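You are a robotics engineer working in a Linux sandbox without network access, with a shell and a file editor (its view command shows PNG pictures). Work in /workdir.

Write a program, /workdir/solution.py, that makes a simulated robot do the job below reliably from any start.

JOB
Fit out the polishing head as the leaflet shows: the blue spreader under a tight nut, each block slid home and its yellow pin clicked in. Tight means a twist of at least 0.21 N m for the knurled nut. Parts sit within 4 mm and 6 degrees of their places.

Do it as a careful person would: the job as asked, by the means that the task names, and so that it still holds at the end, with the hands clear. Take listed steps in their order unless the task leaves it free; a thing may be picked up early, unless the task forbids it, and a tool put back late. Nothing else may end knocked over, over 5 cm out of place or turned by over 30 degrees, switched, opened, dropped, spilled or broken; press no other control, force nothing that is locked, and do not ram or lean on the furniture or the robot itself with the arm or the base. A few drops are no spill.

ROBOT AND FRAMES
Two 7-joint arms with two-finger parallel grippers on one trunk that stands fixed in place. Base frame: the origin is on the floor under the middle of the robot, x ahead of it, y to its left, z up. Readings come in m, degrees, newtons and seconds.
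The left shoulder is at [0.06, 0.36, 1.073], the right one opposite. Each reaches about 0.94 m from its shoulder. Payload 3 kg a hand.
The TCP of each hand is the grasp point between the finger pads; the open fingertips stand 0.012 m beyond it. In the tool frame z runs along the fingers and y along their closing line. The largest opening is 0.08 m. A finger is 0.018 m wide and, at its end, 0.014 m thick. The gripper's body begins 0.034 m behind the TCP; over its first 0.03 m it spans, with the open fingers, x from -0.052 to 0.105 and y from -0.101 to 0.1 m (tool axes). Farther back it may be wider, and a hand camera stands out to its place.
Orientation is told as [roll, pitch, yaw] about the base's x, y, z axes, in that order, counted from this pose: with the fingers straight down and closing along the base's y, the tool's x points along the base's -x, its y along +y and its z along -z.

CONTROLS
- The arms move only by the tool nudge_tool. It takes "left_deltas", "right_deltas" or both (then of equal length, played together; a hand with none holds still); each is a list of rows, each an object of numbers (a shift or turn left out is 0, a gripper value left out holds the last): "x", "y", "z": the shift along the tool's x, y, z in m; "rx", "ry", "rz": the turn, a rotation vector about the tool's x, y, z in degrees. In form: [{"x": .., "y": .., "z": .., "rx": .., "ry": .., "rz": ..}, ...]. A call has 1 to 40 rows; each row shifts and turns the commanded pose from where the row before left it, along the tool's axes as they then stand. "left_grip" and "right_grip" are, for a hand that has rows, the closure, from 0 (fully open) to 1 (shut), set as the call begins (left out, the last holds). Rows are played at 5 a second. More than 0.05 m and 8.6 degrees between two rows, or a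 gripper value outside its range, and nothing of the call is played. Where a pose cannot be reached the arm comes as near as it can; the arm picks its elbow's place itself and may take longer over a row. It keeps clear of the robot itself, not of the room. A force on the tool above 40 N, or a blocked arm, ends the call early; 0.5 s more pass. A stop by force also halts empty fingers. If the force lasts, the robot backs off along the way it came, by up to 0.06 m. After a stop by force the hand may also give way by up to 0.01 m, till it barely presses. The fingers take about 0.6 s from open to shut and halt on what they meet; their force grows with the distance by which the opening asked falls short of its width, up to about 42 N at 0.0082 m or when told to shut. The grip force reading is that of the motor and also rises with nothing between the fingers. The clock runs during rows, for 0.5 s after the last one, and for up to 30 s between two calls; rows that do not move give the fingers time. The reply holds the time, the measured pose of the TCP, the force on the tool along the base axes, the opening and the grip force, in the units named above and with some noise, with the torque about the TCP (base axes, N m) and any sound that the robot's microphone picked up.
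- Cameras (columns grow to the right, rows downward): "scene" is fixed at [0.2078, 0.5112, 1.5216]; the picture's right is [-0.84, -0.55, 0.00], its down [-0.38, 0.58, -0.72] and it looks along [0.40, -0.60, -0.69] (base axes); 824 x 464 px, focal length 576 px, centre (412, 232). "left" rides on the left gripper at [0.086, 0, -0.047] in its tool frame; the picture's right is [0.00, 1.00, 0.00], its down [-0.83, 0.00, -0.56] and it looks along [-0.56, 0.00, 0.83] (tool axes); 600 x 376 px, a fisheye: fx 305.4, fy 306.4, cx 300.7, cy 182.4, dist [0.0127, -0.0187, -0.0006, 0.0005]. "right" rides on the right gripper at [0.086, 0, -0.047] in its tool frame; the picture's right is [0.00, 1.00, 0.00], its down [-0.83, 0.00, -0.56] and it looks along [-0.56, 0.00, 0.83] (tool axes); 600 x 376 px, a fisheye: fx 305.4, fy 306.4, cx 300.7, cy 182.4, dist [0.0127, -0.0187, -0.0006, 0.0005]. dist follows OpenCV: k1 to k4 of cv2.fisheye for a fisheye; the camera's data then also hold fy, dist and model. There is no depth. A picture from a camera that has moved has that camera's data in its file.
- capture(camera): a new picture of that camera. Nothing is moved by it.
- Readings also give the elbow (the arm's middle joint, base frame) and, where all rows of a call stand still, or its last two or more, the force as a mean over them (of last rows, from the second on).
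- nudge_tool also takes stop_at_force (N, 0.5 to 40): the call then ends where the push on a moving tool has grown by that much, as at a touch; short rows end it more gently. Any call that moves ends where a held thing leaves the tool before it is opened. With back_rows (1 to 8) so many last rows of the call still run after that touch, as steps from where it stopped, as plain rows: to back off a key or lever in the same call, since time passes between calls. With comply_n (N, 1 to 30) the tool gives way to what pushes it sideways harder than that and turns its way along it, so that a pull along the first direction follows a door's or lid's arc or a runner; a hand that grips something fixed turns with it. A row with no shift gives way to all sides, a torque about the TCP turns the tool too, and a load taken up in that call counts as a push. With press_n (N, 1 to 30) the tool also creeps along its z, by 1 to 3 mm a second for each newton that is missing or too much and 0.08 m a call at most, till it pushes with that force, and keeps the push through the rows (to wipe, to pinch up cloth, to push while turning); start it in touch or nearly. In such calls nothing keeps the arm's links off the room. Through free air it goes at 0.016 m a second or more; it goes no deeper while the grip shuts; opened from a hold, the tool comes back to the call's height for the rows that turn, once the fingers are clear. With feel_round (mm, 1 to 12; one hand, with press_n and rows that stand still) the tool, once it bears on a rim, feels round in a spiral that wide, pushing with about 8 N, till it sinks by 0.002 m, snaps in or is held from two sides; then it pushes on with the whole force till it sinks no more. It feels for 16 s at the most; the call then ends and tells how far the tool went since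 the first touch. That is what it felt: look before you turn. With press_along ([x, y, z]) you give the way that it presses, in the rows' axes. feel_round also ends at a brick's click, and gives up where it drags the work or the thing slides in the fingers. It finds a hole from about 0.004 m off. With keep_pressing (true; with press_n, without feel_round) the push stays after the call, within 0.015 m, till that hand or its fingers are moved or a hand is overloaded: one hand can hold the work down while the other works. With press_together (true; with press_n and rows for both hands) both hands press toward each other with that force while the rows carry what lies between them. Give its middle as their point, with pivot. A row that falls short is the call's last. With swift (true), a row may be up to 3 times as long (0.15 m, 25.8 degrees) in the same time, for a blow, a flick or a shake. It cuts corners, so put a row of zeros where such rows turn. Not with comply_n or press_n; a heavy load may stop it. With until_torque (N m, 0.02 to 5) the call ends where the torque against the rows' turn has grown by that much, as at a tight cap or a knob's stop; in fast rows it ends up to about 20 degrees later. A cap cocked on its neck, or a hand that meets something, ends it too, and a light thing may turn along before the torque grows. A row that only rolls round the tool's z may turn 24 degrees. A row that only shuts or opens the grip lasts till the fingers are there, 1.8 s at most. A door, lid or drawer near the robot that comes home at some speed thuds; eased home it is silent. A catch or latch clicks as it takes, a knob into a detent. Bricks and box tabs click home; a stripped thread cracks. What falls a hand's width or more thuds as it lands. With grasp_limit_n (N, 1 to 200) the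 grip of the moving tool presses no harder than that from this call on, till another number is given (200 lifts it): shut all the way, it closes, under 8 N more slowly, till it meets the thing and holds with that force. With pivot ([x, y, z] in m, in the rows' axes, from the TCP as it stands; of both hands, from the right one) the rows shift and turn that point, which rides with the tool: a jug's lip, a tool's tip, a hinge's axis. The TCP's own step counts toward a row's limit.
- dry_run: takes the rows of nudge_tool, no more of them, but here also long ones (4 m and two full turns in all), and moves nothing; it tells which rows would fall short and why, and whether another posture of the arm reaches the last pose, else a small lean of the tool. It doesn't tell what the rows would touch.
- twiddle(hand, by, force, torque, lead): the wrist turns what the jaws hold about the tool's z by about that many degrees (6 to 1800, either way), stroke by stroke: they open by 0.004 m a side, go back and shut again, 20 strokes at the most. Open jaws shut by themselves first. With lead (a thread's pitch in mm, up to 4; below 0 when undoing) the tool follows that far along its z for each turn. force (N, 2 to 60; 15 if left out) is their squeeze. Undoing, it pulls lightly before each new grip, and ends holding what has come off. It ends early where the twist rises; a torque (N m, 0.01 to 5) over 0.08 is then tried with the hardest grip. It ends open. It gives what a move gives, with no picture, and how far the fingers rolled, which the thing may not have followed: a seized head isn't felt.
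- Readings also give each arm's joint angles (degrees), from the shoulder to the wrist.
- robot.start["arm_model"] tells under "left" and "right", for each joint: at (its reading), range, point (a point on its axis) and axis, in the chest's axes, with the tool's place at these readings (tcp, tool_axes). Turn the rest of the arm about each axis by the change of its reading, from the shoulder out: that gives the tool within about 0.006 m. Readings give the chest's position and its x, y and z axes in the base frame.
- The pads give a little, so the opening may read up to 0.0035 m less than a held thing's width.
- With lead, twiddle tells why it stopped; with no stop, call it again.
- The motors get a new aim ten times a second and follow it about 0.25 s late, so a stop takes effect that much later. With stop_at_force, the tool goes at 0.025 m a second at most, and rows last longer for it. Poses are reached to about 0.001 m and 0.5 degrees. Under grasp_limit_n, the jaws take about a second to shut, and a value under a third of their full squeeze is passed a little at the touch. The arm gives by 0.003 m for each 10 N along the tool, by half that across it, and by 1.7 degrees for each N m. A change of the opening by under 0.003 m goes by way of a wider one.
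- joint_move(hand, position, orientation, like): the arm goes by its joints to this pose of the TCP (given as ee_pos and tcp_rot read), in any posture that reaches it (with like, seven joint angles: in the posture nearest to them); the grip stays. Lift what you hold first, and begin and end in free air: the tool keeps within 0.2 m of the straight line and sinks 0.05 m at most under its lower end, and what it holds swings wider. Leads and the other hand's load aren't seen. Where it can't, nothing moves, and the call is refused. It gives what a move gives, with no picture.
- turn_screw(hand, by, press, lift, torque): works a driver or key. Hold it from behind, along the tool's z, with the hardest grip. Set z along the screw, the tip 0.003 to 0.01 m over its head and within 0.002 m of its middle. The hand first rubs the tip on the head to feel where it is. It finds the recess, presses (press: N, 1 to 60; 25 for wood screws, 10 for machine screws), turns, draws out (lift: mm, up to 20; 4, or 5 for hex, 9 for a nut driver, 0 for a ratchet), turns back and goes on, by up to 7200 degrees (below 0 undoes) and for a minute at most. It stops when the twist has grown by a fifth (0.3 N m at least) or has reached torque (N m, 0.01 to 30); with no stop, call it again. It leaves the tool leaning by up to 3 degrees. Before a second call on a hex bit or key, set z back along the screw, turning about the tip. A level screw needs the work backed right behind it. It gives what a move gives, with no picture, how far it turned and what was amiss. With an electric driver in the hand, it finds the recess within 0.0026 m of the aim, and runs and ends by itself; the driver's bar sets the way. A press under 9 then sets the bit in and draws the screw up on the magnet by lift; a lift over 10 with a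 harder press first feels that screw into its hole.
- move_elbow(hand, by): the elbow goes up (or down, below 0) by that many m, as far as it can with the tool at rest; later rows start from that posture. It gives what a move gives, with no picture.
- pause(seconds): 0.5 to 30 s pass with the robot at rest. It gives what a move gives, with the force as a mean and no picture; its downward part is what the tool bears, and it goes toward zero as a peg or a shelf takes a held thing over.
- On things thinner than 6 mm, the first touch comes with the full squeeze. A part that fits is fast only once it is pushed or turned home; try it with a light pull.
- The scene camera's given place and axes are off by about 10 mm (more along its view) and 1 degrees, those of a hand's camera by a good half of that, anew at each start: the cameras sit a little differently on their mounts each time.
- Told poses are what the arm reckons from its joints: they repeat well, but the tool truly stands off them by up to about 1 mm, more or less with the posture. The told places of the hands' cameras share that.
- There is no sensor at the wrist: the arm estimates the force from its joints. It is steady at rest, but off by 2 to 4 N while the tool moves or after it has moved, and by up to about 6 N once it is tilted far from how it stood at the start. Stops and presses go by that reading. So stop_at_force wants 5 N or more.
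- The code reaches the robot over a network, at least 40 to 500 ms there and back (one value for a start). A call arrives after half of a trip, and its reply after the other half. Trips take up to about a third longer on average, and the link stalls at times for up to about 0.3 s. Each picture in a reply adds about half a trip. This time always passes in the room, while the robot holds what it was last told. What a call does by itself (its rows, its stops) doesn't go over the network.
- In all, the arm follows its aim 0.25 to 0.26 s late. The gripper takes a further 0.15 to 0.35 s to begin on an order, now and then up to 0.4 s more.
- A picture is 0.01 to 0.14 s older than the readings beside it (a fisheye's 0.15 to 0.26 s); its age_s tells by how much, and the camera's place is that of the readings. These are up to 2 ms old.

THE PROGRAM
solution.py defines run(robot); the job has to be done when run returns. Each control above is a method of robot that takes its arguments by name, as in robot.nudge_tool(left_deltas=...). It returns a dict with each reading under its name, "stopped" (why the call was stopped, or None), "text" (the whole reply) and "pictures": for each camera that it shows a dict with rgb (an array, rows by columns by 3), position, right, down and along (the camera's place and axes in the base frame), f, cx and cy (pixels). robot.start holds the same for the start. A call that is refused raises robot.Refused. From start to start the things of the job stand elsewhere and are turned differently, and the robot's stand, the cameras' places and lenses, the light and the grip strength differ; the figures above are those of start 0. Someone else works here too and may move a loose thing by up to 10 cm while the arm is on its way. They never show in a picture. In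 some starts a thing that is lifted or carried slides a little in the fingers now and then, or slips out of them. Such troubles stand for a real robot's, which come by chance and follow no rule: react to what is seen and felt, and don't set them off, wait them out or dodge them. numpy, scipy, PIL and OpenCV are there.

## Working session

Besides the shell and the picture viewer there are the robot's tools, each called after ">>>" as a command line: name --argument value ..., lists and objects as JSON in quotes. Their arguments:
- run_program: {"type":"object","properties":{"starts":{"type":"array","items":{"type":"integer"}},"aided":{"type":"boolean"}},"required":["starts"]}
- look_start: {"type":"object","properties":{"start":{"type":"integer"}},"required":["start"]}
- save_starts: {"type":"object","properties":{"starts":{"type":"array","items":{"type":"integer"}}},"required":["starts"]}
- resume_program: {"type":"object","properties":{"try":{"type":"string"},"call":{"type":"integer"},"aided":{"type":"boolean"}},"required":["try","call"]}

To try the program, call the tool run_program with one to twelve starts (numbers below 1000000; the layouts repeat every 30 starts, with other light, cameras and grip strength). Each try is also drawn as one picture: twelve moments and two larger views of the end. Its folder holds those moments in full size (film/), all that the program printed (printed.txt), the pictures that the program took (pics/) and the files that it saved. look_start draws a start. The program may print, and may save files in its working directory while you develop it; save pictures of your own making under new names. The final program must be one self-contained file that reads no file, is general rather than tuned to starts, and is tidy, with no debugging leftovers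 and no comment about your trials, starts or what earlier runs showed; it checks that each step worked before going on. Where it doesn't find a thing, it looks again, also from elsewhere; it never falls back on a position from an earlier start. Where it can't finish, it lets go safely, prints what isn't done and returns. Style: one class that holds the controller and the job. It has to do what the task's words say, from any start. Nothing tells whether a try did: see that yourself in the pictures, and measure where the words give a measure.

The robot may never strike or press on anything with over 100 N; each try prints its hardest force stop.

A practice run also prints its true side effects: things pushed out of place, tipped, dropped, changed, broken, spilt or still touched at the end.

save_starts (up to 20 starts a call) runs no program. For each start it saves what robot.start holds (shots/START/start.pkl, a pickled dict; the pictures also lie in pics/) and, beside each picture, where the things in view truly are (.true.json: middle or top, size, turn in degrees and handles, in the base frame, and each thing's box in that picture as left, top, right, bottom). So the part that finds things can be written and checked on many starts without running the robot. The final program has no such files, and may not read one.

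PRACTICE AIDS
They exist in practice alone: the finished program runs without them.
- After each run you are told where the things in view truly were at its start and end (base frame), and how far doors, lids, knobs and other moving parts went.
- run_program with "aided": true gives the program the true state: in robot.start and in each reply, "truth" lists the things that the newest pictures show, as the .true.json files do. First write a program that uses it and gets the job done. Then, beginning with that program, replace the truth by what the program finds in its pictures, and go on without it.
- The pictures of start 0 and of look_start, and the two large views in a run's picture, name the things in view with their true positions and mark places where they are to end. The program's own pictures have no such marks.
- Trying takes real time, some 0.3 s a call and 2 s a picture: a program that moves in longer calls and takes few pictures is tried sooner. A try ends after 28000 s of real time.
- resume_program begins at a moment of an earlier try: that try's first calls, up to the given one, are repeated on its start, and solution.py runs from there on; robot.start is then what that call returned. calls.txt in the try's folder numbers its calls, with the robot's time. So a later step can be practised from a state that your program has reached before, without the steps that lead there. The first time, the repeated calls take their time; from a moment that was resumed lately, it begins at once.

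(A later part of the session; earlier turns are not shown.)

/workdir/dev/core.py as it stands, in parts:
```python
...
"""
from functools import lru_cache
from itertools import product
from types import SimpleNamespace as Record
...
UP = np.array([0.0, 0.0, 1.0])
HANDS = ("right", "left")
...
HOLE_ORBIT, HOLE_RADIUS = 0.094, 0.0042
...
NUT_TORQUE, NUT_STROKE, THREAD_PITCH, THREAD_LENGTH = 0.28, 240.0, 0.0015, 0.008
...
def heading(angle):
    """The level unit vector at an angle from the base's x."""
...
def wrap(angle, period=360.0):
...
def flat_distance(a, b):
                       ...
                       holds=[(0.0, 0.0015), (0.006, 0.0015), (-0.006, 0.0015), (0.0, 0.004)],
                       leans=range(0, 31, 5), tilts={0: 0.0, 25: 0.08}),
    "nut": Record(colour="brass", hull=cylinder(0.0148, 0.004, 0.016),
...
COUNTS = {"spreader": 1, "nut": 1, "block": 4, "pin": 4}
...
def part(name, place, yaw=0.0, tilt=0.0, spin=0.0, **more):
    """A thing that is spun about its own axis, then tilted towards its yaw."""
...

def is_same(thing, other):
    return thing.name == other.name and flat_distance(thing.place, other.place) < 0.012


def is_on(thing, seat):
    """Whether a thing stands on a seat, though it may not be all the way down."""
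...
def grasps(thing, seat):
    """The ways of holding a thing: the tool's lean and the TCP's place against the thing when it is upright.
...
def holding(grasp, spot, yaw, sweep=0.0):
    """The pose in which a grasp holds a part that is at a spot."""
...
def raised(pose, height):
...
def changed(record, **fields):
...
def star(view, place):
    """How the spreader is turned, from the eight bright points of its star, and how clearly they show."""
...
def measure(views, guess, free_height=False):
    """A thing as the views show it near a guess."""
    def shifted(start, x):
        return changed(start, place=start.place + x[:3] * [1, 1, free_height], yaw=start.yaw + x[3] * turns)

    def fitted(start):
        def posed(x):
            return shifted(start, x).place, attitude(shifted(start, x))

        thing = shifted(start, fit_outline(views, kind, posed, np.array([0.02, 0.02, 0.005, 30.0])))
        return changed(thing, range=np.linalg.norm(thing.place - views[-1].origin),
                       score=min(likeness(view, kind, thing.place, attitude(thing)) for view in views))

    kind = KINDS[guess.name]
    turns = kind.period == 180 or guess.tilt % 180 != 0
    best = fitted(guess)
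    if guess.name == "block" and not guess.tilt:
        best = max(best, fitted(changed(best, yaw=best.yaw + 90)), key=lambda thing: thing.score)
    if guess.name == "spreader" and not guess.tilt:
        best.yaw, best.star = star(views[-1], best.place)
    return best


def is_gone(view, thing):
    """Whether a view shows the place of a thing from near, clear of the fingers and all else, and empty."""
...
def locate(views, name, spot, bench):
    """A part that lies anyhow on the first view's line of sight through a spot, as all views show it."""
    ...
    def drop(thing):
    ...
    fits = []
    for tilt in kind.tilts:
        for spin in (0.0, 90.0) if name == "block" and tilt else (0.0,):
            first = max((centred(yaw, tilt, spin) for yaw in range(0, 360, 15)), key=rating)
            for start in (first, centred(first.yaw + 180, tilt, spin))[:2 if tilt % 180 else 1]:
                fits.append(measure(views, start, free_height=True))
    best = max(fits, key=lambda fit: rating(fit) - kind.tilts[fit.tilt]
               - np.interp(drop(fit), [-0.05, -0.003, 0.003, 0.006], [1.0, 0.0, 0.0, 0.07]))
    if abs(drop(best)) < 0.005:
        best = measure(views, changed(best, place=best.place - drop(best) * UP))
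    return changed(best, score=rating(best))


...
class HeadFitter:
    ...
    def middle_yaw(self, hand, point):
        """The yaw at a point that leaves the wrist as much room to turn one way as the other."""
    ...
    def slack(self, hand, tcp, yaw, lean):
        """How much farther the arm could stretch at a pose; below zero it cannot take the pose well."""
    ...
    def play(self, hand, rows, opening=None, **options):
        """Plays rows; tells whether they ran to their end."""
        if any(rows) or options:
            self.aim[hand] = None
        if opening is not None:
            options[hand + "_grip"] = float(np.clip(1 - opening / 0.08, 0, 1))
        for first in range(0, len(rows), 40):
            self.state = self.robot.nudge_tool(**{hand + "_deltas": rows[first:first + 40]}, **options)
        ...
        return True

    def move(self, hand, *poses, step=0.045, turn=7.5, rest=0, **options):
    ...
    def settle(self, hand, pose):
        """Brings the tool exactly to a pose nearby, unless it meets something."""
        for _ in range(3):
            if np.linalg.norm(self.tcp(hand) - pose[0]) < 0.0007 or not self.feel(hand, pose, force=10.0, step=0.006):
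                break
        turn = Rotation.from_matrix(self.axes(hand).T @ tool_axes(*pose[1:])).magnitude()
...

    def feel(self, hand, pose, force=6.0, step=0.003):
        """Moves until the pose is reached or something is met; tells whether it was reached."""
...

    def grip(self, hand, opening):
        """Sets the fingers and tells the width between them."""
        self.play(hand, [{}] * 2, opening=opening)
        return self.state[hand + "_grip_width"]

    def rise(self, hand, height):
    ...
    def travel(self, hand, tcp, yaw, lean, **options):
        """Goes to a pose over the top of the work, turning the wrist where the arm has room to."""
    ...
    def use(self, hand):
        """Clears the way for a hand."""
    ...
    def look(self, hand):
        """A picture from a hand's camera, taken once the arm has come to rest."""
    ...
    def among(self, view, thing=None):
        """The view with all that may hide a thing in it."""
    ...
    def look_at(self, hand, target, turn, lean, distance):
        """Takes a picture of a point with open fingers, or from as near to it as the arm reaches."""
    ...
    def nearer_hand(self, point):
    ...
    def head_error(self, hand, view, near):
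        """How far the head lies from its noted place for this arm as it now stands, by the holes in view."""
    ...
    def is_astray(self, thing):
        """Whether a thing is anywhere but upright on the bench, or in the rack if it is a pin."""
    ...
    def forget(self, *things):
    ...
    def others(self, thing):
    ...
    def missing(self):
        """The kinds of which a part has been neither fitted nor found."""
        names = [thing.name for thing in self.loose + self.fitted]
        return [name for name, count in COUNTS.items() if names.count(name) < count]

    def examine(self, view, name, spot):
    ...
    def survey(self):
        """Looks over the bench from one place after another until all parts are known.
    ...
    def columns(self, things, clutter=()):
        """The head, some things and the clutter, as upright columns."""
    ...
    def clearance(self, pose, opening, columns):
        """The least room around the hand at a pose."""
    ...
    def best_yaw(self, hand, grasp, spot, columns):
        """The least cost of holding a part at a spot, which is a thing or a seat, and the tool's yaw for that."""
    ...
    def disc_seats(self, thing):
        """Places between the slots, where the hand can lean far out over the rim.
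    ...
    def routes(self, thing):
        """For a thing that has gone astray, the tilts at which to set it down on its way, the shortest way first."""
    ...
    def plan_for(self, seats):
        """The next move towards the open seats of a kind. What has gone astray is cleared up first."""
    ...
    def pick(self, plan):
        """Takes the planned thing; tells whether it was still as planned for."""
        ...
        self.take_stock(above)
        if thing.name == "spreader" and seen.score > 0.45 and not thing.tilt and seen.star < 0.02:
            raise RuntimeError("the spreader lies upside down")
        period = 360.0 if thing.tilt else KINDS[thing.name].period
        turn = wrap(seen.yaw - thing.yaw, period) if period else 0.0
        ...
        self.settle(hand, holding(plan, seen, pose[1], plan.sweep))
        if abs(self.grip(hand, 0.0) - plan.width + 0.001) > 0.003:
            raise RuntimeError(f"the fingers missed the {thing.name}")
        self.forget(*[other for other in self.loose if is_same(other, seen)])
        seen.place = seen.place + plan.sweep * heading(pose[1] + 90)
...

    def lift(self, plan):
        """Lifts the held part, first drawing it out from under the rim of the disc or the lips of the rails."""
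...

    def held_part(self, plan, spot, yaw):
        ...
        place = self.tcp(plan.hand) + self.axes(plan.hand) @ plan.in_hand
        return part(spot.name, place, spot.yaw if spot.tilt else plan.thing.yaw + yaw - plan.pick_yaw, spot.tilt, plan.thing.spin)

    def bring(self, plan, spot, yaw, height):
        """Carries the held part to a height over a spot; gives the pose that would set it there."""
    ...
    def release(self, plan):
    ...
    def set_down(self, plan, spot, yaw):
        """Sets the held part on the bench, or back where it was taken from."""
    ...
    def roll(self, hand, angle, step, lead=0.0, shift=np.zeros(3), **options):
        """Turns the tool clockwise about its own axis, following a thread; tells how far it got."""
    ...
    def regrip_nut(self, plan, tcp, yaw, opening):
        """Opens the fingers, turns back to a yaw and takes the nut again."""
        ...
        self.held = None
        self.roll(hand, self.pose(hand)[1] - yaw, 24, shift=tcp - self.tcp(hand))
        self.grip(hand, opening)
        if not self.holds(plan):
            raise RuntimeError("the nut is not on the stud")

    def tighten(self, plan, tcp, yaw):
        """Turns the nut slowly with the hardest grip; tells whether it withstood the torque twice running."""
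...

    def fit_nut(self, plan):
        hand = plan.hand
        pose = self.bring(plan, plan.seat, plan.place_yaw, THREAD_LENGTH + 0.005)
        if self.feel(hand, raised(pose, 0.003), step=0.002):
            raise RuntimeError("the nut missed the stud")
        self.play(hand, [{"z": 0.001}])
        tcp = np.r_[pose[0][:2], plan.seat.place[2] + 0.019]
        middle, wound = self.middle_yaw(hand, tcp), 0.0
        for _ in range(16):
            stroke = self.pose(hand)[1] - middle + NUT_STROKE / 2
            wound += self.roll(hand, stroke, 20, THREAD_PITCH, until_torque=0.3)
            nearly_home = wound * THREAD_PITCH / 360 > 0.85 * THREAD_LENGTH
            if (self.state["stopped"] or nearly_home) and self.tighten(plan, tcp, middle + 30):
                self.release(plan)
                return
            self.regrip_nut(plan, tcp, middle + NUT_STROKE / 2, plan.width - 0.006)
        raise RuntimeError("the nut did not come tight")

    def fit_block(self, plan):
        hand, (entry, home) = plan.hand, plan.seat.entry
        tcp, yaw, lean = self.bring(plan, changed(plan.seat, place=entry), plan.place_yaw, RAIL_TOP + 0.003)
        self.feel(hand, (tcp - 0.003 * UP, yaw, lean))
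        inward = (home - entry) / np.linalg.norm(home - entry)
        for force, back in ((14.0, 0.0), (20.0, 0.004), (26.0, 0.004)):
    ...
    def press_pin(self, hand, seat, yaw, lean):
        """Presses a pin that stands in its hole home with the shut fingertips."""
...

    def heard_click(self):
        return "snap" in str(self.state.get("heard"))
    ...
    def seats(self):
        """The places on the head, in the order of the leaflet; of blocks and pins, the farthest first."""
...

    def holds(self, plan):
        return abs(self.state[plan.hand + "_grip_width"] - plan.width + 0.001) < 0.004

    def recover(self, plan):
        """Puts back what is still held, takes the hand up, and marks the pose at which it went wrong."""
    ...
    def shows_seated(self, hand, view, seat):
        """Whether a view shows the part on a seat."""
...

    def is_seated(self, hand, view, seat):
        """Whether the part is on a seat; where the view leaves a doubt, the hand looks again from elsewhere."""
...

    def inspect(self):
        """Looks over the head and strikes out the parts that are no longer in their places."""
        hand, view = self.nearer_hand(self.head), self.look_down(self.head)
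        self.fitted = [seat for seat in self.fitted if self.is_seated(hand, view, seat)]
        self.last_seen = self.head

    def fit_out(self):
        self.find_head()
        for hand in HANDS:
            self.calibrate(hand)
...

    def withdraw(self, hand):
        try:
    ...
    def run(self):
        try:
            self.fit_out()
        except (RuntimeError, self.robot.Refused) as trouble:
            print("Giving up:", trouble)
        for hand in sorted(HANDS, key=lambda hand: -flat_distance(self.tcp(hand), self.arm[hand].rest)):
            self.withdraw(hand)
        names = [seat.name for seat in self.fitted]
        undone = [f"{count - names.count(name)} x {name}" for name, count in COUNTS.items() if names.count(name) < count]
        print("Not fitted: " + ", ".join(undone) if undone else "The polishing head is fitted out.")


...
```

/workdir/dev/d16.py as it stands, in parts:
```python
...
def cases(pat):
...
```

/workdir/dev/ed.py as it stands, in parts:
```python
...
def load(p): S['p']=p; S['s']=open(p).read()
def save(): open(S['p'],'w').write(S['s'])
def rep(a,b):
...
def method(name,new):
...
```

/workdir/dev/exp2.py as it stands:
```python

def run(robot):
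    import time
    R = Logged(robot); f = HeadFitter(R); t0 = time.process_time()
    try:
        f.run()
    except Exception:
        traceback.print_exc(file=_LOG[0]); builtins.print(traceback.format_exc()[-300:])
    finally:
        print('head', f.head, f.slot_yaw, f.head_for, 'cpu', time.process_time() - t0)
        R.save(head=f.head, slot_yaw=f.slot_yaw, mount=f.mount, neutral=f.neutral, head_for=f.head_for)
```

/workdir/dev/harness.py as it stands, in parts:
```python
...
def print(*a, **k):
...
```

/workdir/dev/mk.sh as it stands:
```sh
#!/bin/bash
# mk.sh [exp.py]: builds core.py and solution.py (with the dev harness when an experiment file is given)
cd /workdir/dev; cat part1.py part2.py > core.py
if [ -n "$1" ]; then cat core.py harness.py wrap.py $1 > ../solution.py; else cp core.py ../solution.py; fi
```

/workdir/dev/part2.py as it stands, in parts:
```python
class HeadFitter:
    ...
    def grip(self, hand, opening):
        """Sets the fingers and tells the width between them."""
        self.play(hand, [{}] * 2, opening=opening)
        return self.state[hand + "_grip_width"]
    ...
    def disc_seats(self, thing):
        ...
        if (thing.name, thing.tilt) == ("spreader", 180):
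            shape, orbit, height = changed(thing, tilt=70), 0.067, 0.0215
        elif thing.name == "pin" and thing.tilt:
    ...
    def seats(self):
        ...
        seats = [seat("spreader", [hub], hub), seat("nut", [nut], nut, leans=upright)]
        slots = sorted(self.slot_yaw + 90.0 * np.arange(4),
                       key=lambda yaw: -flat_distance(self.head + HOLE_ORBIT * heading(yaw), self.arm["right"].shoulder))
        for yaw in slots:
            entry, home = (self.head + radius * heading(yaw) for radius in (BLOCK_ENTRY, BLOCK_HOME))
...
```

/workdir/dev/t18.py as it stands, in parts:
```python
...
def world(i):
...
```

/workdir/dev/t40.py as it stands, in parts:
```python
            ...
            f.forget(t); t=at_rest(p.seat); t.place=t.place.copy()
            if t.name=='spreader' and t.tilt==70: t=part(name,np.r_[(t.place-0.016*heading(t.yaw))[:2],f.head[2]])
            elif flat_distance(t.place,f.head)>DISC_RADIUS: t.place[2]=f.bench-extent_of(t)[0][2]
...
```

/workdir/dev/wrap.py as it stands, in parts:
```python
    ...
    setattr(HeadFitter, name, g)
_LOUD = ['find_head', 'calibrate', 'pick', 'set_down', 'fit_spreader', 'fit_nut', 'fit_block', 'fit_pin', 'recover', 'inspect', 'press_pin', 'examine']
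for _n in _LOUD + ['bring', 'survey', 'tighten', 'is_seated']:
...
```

```bash
cd /workdir/dev && cat > t41.py <<'EOF'
from t18 import *
f=world(0); seats=f.seats()
f.loose=[t for t in f.loose if t.name in('rack','pin')]
t=part('spreader',np.array([.6,.05,.729]),20,180); f.loose.append(t)
print(f.routes(t), f.is_astray(t))
cols=f.columns(f.others(t),f.clutter)
for stop in f.disc_seats(t):
  for g in grasps(t,stop):
    if g.sweep: continue
    for h in HANDS:
        c=f.best_yaw(h,g,t,cols); p=f.best_yaw(h,g,stop,cols)
        yaw=f.middle_yaw(h,stop.place); yaw+=wrap(stop.yaw+g.turn-yaw); pose=holding(g,stop,yaw); pk=holding(g,t,20)
        print(round(stop.yaw),h,'way',g.way,'lean',g.lean+g.way*180,'>',g.lean+g.way*stop.tilt,np.round(g.offset,3),round(c[0],1),round(p[0],1),round(f.slack(h,*pose),3),round(f.clearance(pose,.052,cols),4),pk[0].round(4),round(f.clearance(pk,.058,cols),4))
EOF
python3 t41.py
```

```text
[(), (180,)] True
270 right way 1 lean 50 > -60 [-0.     0.    -0.005] inf inf -0.032 -1.0 [0.6    0.05   0.7338] -1.0
270 left way 1 lean 50 > -60 [-0.     0.    -0.005] inf inf -1.0 -1.0 [0.6    0.05   0.7338] -1.0
270 right way 1 lean 50 > -60 [-0.     0.    -0.007] 1.5 inf -0.033 -1.0 [0.6    0.05   0.7363] 0.1603
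270 left way 1 lean 50 > -60 [-0.     0.    -0.007] 1.0 inf -1.0 -1.0 [0.6    0.05   0.7363] 0.1603
360 right way 1 lean 50 > -60 [-0.     0.    -0.005] inf inf -1.0 -1.0 [0.6    0.05   0.7338] -1.0
360 left way 1 lean 50 > -60 [-0.     0.    -0.005] inf inf -1.0 -1.0 [0.6    0.05   0.7338] -1.0
360 right way 1 lean 50 > -60 [-0.     0.    -0.007] 1.5 inf -1.0 -1.0 [0.6    0.05   0.7363] 0.1603
360 left way 1 lean 50 > -60 [-0.     0.    -0.007] 1.0 inf -1.0 -1.0 [0.6    0.05   0.7363] 0.1603
450 right way 1 lean 50 > -60 [-0.     0.    -0.005] inf inf 0.095 -1.0 [0.6    0.05   0.7338] -1.0
450 left way 1 lean 50 > -60 [-0.     0.    -0.005] inf inf -1.0 -1.0 [0.6    0.05   0.7338] -1.0
450 right way 1 lean 50 > -60 [-0.     0.    -0.007] 1.5 inf 0.094 -1.0 [0.6    0.05   0.7363] 0.1603
450 left way 1 lean 50 > -60 [-0.     0.    -0.007] 1.0 inf -1.0 -1.0 [0.6    0.05   0.7363] 0.1603
540 right way 1 lean 50 > -60 [-0.     0.    -0.005] inf inf -0.195 -1.0 [0.6    0.05   0.7338] -1.0
540 left way 1 lean 50 > -60 [-0.     0.    -0.005] inf inf -0.309 -1.0 [0.6    0.05   0.7338] -1.0
540 right way 1 lean 50 > -60 [-0.     0.    -0.007] 1.5 inf -0.198 -1.0 [0.6    0.05   0.7363] 0.1603
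540 left way 1 lean 50 > -60 [-0.     0.    -0.007] 1.0 inf -0.312 -1.0 [0.6    0.05   0.7363] 0.1603
```

```bash
cd /workdir/dev && sed -i 's/changed(thing, tilt=70), 0.067, 0.0215/changed(thing, tilt=72), 0.067, 0.024/' part2.py && sed -i 's/t.tilt==70/t.tilt==72/' t40.py && ./mk.sh && timeout 280 python3 t40.py spreader 180 "range(0,30,3)" 1; grep -l "upside" ../runs/017_*/trace.txt; cat t33.py
```

```text
0 [72,167]R50>-58(75)~0.0 R0>0(2)~0 R0>0(4)! | [53,150]R50>-58(76)~0.0 R0>0(2)~0 R0>0(4)! | [26,36]R50>-58(89)~0.0 R0>0(2)~0 R0>0(4)! 2s
3 [12,47]L-15>-15(11)~180 R50>-58(122)S~0.0 R0>0(3)~0 R0>0(5)! | [26,83]L-5>-5(7)~180 R50>-58(122)S~0.0 R0>0(3)~0 R0>0(5)! | [47,38]R50>-58(76)~0.0 R0>0(3)~0 R0>0(5)! 4s
6 [15,3]FAIL[-0.03  0.1 ]y242 | [30,19]R50>-58(76)~0.0 R0>0(3)~0 R0>0(5)! | [6,40]L-5>-5(6)~180 R50>-58(86)~0.0 R0>0(3)~0 R0>0(5)! 4s
9 [16,118]L0>0(6)~180 R50>-58(151)S~0.0 R0>0(2)~0 R0>0(4)! | [5,2]FAIL[-0.1   0.05]y83 | [29,152]R50>-58(77)~0.0 R0>0(2)~0 R0>0(4)! 3s
12 [22,35]R50>-58(94)~0.0 R0>0(1)~0 R0>0(3)! | [16,12]L0>0(85)~180 R50>-58(101)S~0.0 R0>0(1)~0 R0>0(3)! | [77,150]R50>-58(75)~0.0 R0>0(1)~0 R0>0(3)! 3s
15 [18,8]FAIL[0.04 0.1 ]y180 | [22,10]FAIL[0.1  0.06]y144 | [22,26]FAIL[0.08 0.11]y88 4s
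18 [11,2]FAIL[-0.05  0.1 ]y293 | [13,54]R5>5(13)~180 R50>-58(76)~0.0 R0>0(2)~0 L0>0(4)! | [20,75]R0>0(6)~180 R50>-58(76)~0.0 R0>0(2)~0 L0>0(4)! 5s
21 [13,34]L-15>-15(17)~180 R50>-58(207)S~0.0 R0>0(4)~0 R0>0(6)! | [18,13]L-20>-20(93)~180 R50>-58(207)S~0.0 R0>0(4)~0 R0>0(6)! | [23,104]L0>0(6)~180 R50>-58(207)S~0.0 R0>0(4)~0 R0>0(6)! 6s
24 [5,29]L-15>-15(29)~180 R50>-58(101)S~0.0 R0>0(2)~0 R0>0(3)! | [21,1]FAIL[0.01 0.11]y104 | [15,4]FAIL[0.03 0.1 ]y95 5s
27 [32,138]R50>-58(106)~0.0 R0>0(2)~0 R0>0(4)! | [15,86]L0>0(5)~180 R50>-58(227)S~0.0 R0>0(2)~0 R0>0(4)! | [63,139]R50>-58(76)~0.0 R0>0(2)~0 R0>0(4)! 2s
0.7333333333333333
../runs/017_start122/trace.txt
../runs/017_start130/trace.txt
../runs/017_start133/trace.txt
from d16 import *
import sys,core
core.DEBUG=len(sys.argv)>2
for label,name,spot,t,V,f in cases(sys.argv[1]):
    if len(sys.argv)>2 and label not in sys.argv[2:]: continue
    if t['tilt']<5 and abs(t['centre'][2]-.747)<.002 and len(sys.argv)==2: continue
    th=locate(V,name,spot,f.bench); c=np.array(t['centre'])
    e=th.place+attitude(th)[:,2]*TOP[name]/2-c
    print(f"{label} {name} t{t['tilt']} z{c[2]:.3f} -> err {np.round(1000*e,1)} tilt {th.tilt:.0f} yaw {th.yaw%360:.0f}/{t['yaw']:.0f} s{th.score:.2f}",flush=True)
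```

```bash
cd /workdir/dev && cat d16.py; cat > t42.py <<'EOF'
from d16 import *
import sys
for label,name,spot,t,V,f in cases(sys.argv[1]):
    if name!='spreader': continue
    th=locate(V,name,spot,f.bench); c=np.array(t['centre'])
    print(label,'true tilt',t['tilt'],c,'->',th.place.round(4),th.tilt,round(th.score,2),[round(star(v,th.place)[1],3) for v in V],flush=True)
EOF
python3 t42.py 017
```

```text
from d13 import *
import re
TOP={'pin':.036,'nut':.016,'block':.036,'spreader':.009}
def cases(pat):
    for d in sorted(glob.glob(f'/workdir/runs/{pat}*')):
        L=pickle.load(open(d+'/log.pkl','rb')); X=pickle.load(open(d+'/extra.pkl','rb'))
        lines=open(d+'/trace.txt').read().split('\n'); last=None
        for n,l in enumerate(lines):
            m=re.search(r'pic#(\d+)',l)
            if m and 'examine' not in L[int(m[1])]['tag']: last=int(m[1])
            if l.startswith('> examine'):
                name=l.split()[2]; spot=np.array(l[l.index('[')+1:l.index(']')].split(),float); pics=[last]
                for l2 in lines[n+1:]:
                    m=re.search(r'pic#(\d+)',l2)
                    if m: pics.append(int(m[1]))
                    if 'locate' in l2 or l2.startswith('!'): break
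                if len(pics)<3: continue
                T={}
                for i in pics:
                    for t in L[i]['truth']:
                        if t['name'] in NAME: T[(t['name'],*np.round(t['centre'],2))]=t
                cand=[t for t in T.values() if NAME[t['name']]==name]
                if not cand: continue
                t=min(cand,key=lambda t:np.linalg.norm(np.array(t['centre'])-spot))
                known=[part(NAME[u['name']],np.r_[u['centre'][:2],u['foot_top_z'][0]-0.0005],u['yaw']) for u in T.values() if u is not t and u['tilt']<10]
                f=HeadFitter.__new__(HeadFitter); f.head=X['head']; f.slot_yaw=X['slot_yaw']; f.bench=f.head[2]-DISC_HEIGHT
                cols=f.columns(known)
                yield f"{d.split('start')[1]}.{pics[-1]}",name,spot,t,[changed(view(L[i],X),blockers=cols) for i in pics],f
120.17 true tilt 90 [ 0.662 -0.087  0.742] -> [ 0.6691 -0.0915  0.7374] 25 0.72 [np.float64(0.01), np.float64(0.043), np.float64(0.014), np.float64(0.02)]
122.18 true tilt 172 [0.689 0.002 0.777] -> [6.888e-01 1.000e-04 7.726e-01] 0 0.85 [np.float64(0.002), np.float64(0.007), np.float64(0.008), np.float64(0.002)]
122.41 true tilt 180 [0.635 0.127 0.724] -> [0.6356 0.1256 0.7196] 0 0.87 [np.float64(0.001), np.float64(0.0), np.float64(0.001), np.float64(0.001)]
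124.17 true tilt 16 [ 0.752 -0.012  0.774] -> [ 0.7525 -0.0111  0.7727] 0 0.86 [np.float64(0.036), np.float64(0.053), np.float64(0.019), np.float64(0.094)]
124.26 true tilt 0 [0.697 0.086 0.724] -> [0.6966 0.0873 0.7197] 0 0.93 [np.float64(0.084), np.float64(0.116), np.float64(0.083), np.float64(0.132)]
126.17 true tilt 7 [ 0.669 -0.157  0.776] -> [ 0.6706 -0.1585  0.772 ] 0 0.83 [np.float64(0.105), np.float64(0.057), np.float64(0.11), np.float64(0.091)]
126.26 true tilt 0 [ 0.596 -0.036  0.724] -> [ 0.5975 -0.037   0.719 ] 0 0.94 [np.float64(0.109), np.float64(0.087), np.float64(0.146), np.float64(0.1)]
127.17 true tilt 26 [ 0.767 -0.093  0.734] -> [ 0.7694 -0.0931  0.7292] 25 0.91 [np.float64(0.019), np.float64(0.015), np.float64(0.024), np.float64(0.022)]
130.17 true tilt 180 [0.652 0.007 0.768] -> [0.6516 0.0082 0.769 ] 0 0.88 [np.float64(0.0), np.float64(0.003), np.float64(0.006), np.float64(0.005)]
133.17 true tilt 180 [0.708 0.137 0.724] -> [0.7073 0.137  0.719 ] 0 0.86 [np.float64(0.001), np.float64(0.001), np.float64(0.001), np.float64(0.0)]
137.17 true tilt 0 [0.642 0.06  0.768] -> [0.6423 0.0591 0.7637] 0 0.92 [np.float64(0.099), np.float64(0.126), np.float64(0.1), np.float64(0.118)]
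137.26 true tilt 0 [0.415 0.015 0.724] -> [0.4156 0.0131 0.7197] 0 0.94 [np.float64(0.104), np.float64(0.149), np.float64(0.112), np.float64(0.137)]
```

```bash
cd /workdir/dev && cat > /tmp/e.py <<'EOF'
import sys; sys.path.insert(0,'/workdir/dev')
from ed import *
load('part1.py')
rep('tilts={0: 0.0, 25: 0.08}','tilts={0: 0.0, 25: 0.08, 90: 0.08}')
rep('''    if abs(drop(best)) < 0.005:
''','''    if name == "spreader" and not best.tilt and np.median([star(view, best.place)[1] for view in views]) < 0.012:
        best = changed(best, tilt=180, place=best.place + 0.009 * UP)
    if abs(drop(best)) < 0.005:
''')
rep('''    if guess.name == "spreader" and not guess.tilt:
        best.yaw, best.star = star(views[-1], best.place)
''','''    if guess.name == "spreader" and not guess.tilt:
        best.yaw = star(views[-1], best.place)[0]
''')
save()
load('part2.py')
rep('''        if thing.name == "spreader" and seen.score > 0.45 and not thing.tilt and seen.star < 0.02:
            raise RuntimeError("the spreader lies upside down")
''','')
rep('''        if abs(self.grip(hand, 0.0) - plan.width + 0.001) > 0.003:
            raise RuntimeError(f"the fingers missed the {thing.name}")
''','''        self.clasp(plan)
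''')
rep('''    def lift(self, plan):''','''    def clasp(self, plan):
        """Shuts the fingers gently, and firmly once they have the part between them."""
        for force, tolerance in ((12.0, 0.006), (200.0, 0.003)):
            self.play(plan.hand, [{}] * 2, opening=0.0, grasp_limit_n=force)
            if not self.holds(plan, tolerance):
                raise RuntimeError(f"the fingers missed the {plan.thing.name}")

    def holds(self, plan, tolerance=0.004):
        return abs(self.state[plan.hand + "_grip_width"] - plan.width + 0.001) < tolerance

    def lift(self, plan):''')
rep('''    def holds(self, plan):
        return abs(self.state[plan.hand + "_grip_width"] - plan.width + 0.001) < 0.004

''','')
rep('''        return part(spot.name, place, spot.yaw if spot.tilt else plan.thing.yaw + yaw - plan.pick_yaw, spot.tilt, plan.thing.spin)
''','''        way = spot.yaw if spot.tilt else plan.thing.yaw + yaw - plan.pick_yaw
        return part(spot.name, place, way, spot.tilt, plan.thing.spin)
''')
method('grip','''
    def grip(self, hand, opening):
        self.play(hand, [{}] * 2, opening=opening, grasp_limit_n=200.0)
''')
rep('''        if any(rows) or options:
''','''        if any(rows) or "press_n" in options:
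''')
rep('''        self.roll(hand, self.pose(hand)[1] - yaw, 24, shift=tcp - self.tcp(hand))
        self.grip(hand, opening)
''','''        self.roll(hand, self.pose(hand)[1] - yaw, 24, shift=tcp - self.tcp(hand))
        for _ in range(2):
            if np.linalg.norm(tcp - self.tcp(hand)) > 0.0015:
                self.roll(hand, 0.0, 24, shift=tcp - self.tcp(hand))
        self.grip(hand, opening)
''')
method('fit_nut','''
    def fit_nut(self, plan):
        hand = plan.hand
        pose = self.bring(plan, plan.seat, plan.place_yaw, THREAD_LENGTH + 0.005)
        if self.feel(hand, raised(pose, 0.003), step=0.002):
            raise RuntimeError("the nut missed the stud")
        self.play(hand, [{"z": 0.001}])
        self.wind_nut(plan, pose[0])

    def wind_nut(self, plan, axis):
        """Winds the nut down stroke by stroke and tightens it."""
        hand, tcp = plan.hand, np.r_[axis[:2], plan.seat.place[2] + 0.019]
        middle, wound = self.middle_yaw(hand, tcp), 0.0
        for _ in range(16):
            stroke = self.pose(hand)[1] - middle + NUT_STROKE / 2
            wound += self.roll(hand, stroke, 20, THREAD_PITCH, until_torque=0.3)
            nearly_home = wound * THREAD_PITCH / 360 > 0.85 * THREAD_LENGTH
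            if (self.state["stopped"] or nearly_home) and self.tighten(plan, tcp, middle + 30):
                self.release(plan)
                return
            self.regrip_nut(plan, tcp, middle + NUT_STROKE / 2, plan.width - 0.006)
        raise RuntimeError("the nut did not come tight")
''')
rep('''    def heard_click(self):''','''    def secure(self, plan):
        """Tightens a nut, or clicks in a pin, that is found on its seat."""
        hand, seat = plan.hand, plan.seat
        tcp, yaw, lean = holding(plan, seat, plan.place_yaw)
        self.use(hand)
        self.travel(hand, tcp + 0.03 * UP, yaw, lean, opening=plan.width + 0.012)
        if seat.name == "pin":
            self.press_pin(hand, seat, yaw, lean)
        elif seat.name == "nut":
            tcp = tcp + self.head_error(hand, self.look(hand), seat.place)
            self.settle(hand, (tcp + 0.003 * UP, yaw, lean))
            self.clasp(plan)
            self.wind_nut(plan, tcp)
        self.forget(plan.thing)

    def heard_click(self):''')
method('recover','''
    def attempt(self, step, *arguments):
        """Takes a step that may go wrong; tells whether it went well."""
        try:
            step(*arguments)
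            return True
        except (RuntimeError, self.robot.Refused) as trouble:
            print("Trouble:", trouble)
            return False

    def put_back(self, plan):
        self.rise(plan.hand, 0.02)
        self.set_down(plan, plan.thing, plan.pick_yaw)

    def recover(self, plan):
        """Marks the pose at which a move went wrong, puts back what is still held, and takes the hand up."""
        hand, tcp = plan.hand, self.tcp(plan.hand)
        self.unsettled.add(plan.thing.name)
        self.last_seen = tcp
        if not self.held or self.holds(plan):
            poses = (hand, plan.thing.place, plan.pick_yaw), (hand, plan.seat.place, plan.place_yaw)
            self.failed.append(min(poses, key=lambda pose: flat_distance(pose[1], tcp)))
        if self.held and self.holds(plan):
            self.attempt(self.put_back, plan)
        self.held = None
        self.grip(hand, min(0.08, self.state[hand + "_grip_width"] + 0.008))
        self.move(hand, raised(self.pose(hand), max(0.0, self.bench + 0.14 - self.tcp(hand)[2])), step=0.012)
''')
method('fit','''
    def carry_out(self, plan):
        """Makes a planned move, and notes the part as fitted if it is then seen on its seat."""
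        fitters = {"spreader": self.fit_spreader, "nut": self.fit_nut, "block": self.fit_block, "pin": self.fit_pin}
        seat = plan.seat
        if not seat.final:
            if self.pick(plan):
                self.set_down(plan, seat, plan.place_yaw)
            return
        if is_on(plan.thing, seat):
            self.secure(plan)
        elif self.pick(plan):
            fitters[seat.name](plan)
        else:
            return
        if not self.is_seated(plan.hand, seat):
            raise RuntimeError(f"the {seat.name} is not in its place")
        self.fitted.append(seat)

    def fit(self, seats):
        """Fits a part on one of the open seats of its kind, starting afresh after any trouble."""
        count = len(self.fitted)
        for _ in range(12):
            self.attempt(self.survey)
            plan = self.plan_for(seats)
            if not self.attempt(self.carry_out, plan):
                self.recover(plan)
            if len(self.fitted) > count:
                return
        raise RuntimeError(f"the {seats[0].name} could not be fitted")
''')
method('is_seated','''
    def is_seated(self, hand, seat):
        """Whether the part is on a seat; where the first look leaves a doubt, the hand looks from elsewhere."""
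        return self.shows_seated(hand, self.look(hand), seat) or any(
            self.shows_seated(hand, self.look_at(hand, self.head, turn, lean, 0.2), seat)
            for turn, lean in ((0, 15), (90, 10), (170, 8)))
''')
method('inspect','''
    def inspect(self):
        """Looks over the head from two sides and strikes out the parts that are no longer in their places."""
        for turn, lean in ((170, 8), (0, 15)):
            view = self.look_at(self.nearer_hand(self.head), self.head, turn, lean, 0.2)
            self.fitted = [seat for seat in self.fitted if not is_gone(self.among(view, seat), seat)]
        self.unsettled.update(self.missing())
        self.last_seen = self.head
''')
rep('''        for _ in range(3):
            self.survey()
            while todo''','''        for _ in range(3):
            while todo''')
method('withdraw','')
rep('''            self.withdraw(hand)
''','''            self.attempt(self.park, hand)
''')
rep('''        try:
            self.fit_out()
        except (RuntimeError, self.robot.Refused) as trouble:
            print("Giving up:", trouble)
''','''        self.attempt(self.fit_out)
''')
rep('''        names = [seat.name for seat in self.fitted]
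        undone = [f"{count - names.count(name)} x {name}" for name, count in COUNTS.items() if names.count(name) < count]
        print("Not fitted: " + ", ".join(undone) if undone else "The polishing head is fitted out.")
''','''        undone = ", ".join(f"{count} x {name}" for name, count in lacking(self.fitted).items())
        print(f"Not fitted: {undone}" if undone else "The polishing head is fitted out.")
''')
rep('''        names = [thing.name for thing in self.loose + self.fitted]
        return [name for name, count in COUNTS.items() if names.count(name) < count]
''','''        return lacking(self.loose + self.fitted)
''')
save()
load('part1.py')
rep('''def is_same(thing, other):''','''def lacking(things):
    """How many parts of each kind the job needs besides the given ones."""
    return Counter(COUNTS) - Counter(thing.name for thing in things)


def is_same(thing, other):''')
rep('from functools import lru_cache\n','from collections import Counter\nfrom functools import lru_cache\n')
save()
load('wrap.py')
rep("'press_pin', 'examine']","'press_pin', 'examine', 'secure']")
save()
EOF
python3 /tmp/e.py && ./mk.sh exp2.py && python3 -m pyflakes core.py 2>&1 | head; awk 'length>120' core.py; grep -n "self.grip(" part2.py | head -30
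```

```text
python3.13: No module named pyflakes
                       key=lambda yaw: -flat_distance(self.head + HOLE_ORBIT * heading(yaw), self.arm["right"].shoulder))
641:        self.grip(plan.hand, plan.width + 0.006)
676:        self.grip(hand, plan.width + 0.01)
682:        self.grip(hand, opening)
726:            self.grip(hand, plan.width + 0.004)
727:            self.grip(hand, 0.0)
760:        self.grip(hand, 0.0)
768:        self.grip(hand, 0.05)
836:        self.grip(hand, min(0.08, self.state[hand + "_grip_width"] + 0.008))
```

```bash
cd /workdir/dev && cat > /tmp/e.py <<'EOF'
import sys; sys.path.insert(0,'/workdir/dev')
from ed import *
load('part2.py')
rep('self.play(hand, [{}] * 2, opening=opening, grasp_limit_n=200.0)','self.play(hand, [{}] * 2, opening=opening)')
rep('''        slots = sorted(self.slot_yaw + 90.0 * np.arange(4),
                       key=lambda yaw: -flat_distance(self.head + HOLE_ORBIT * heading(yaw), self.arm["right"].shoulder))
''','''        away = self.head - self.arm["right"].shoulder
        slots = sorted(self.slot_yaw + 90.0 * np.arange(4), key=lambda yaw: -away @ heading(yaw))
''')
save()
EOF
python3 /tmp/e.py && ./mk.sh exp2.py && timeout 200 python3 t18.py "range(0,30,7)"
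```

```text
0 sR nR bR10 bR bR bL30L(63,s22) pR5 pR pR pR 0s
7 sR nR bR5 bR bR bR5 pR pR pR pR 0s
14 sR nR bR bR bL bR15 pR pR pR pR5 0s
21 sR5 nL> nR bR30 bR25 bR5 bR20(62,s53) pR30 pR20 pR pR 1s
28 sR10x nR bR bR bR bR5 pR pR pR pR 0s
```

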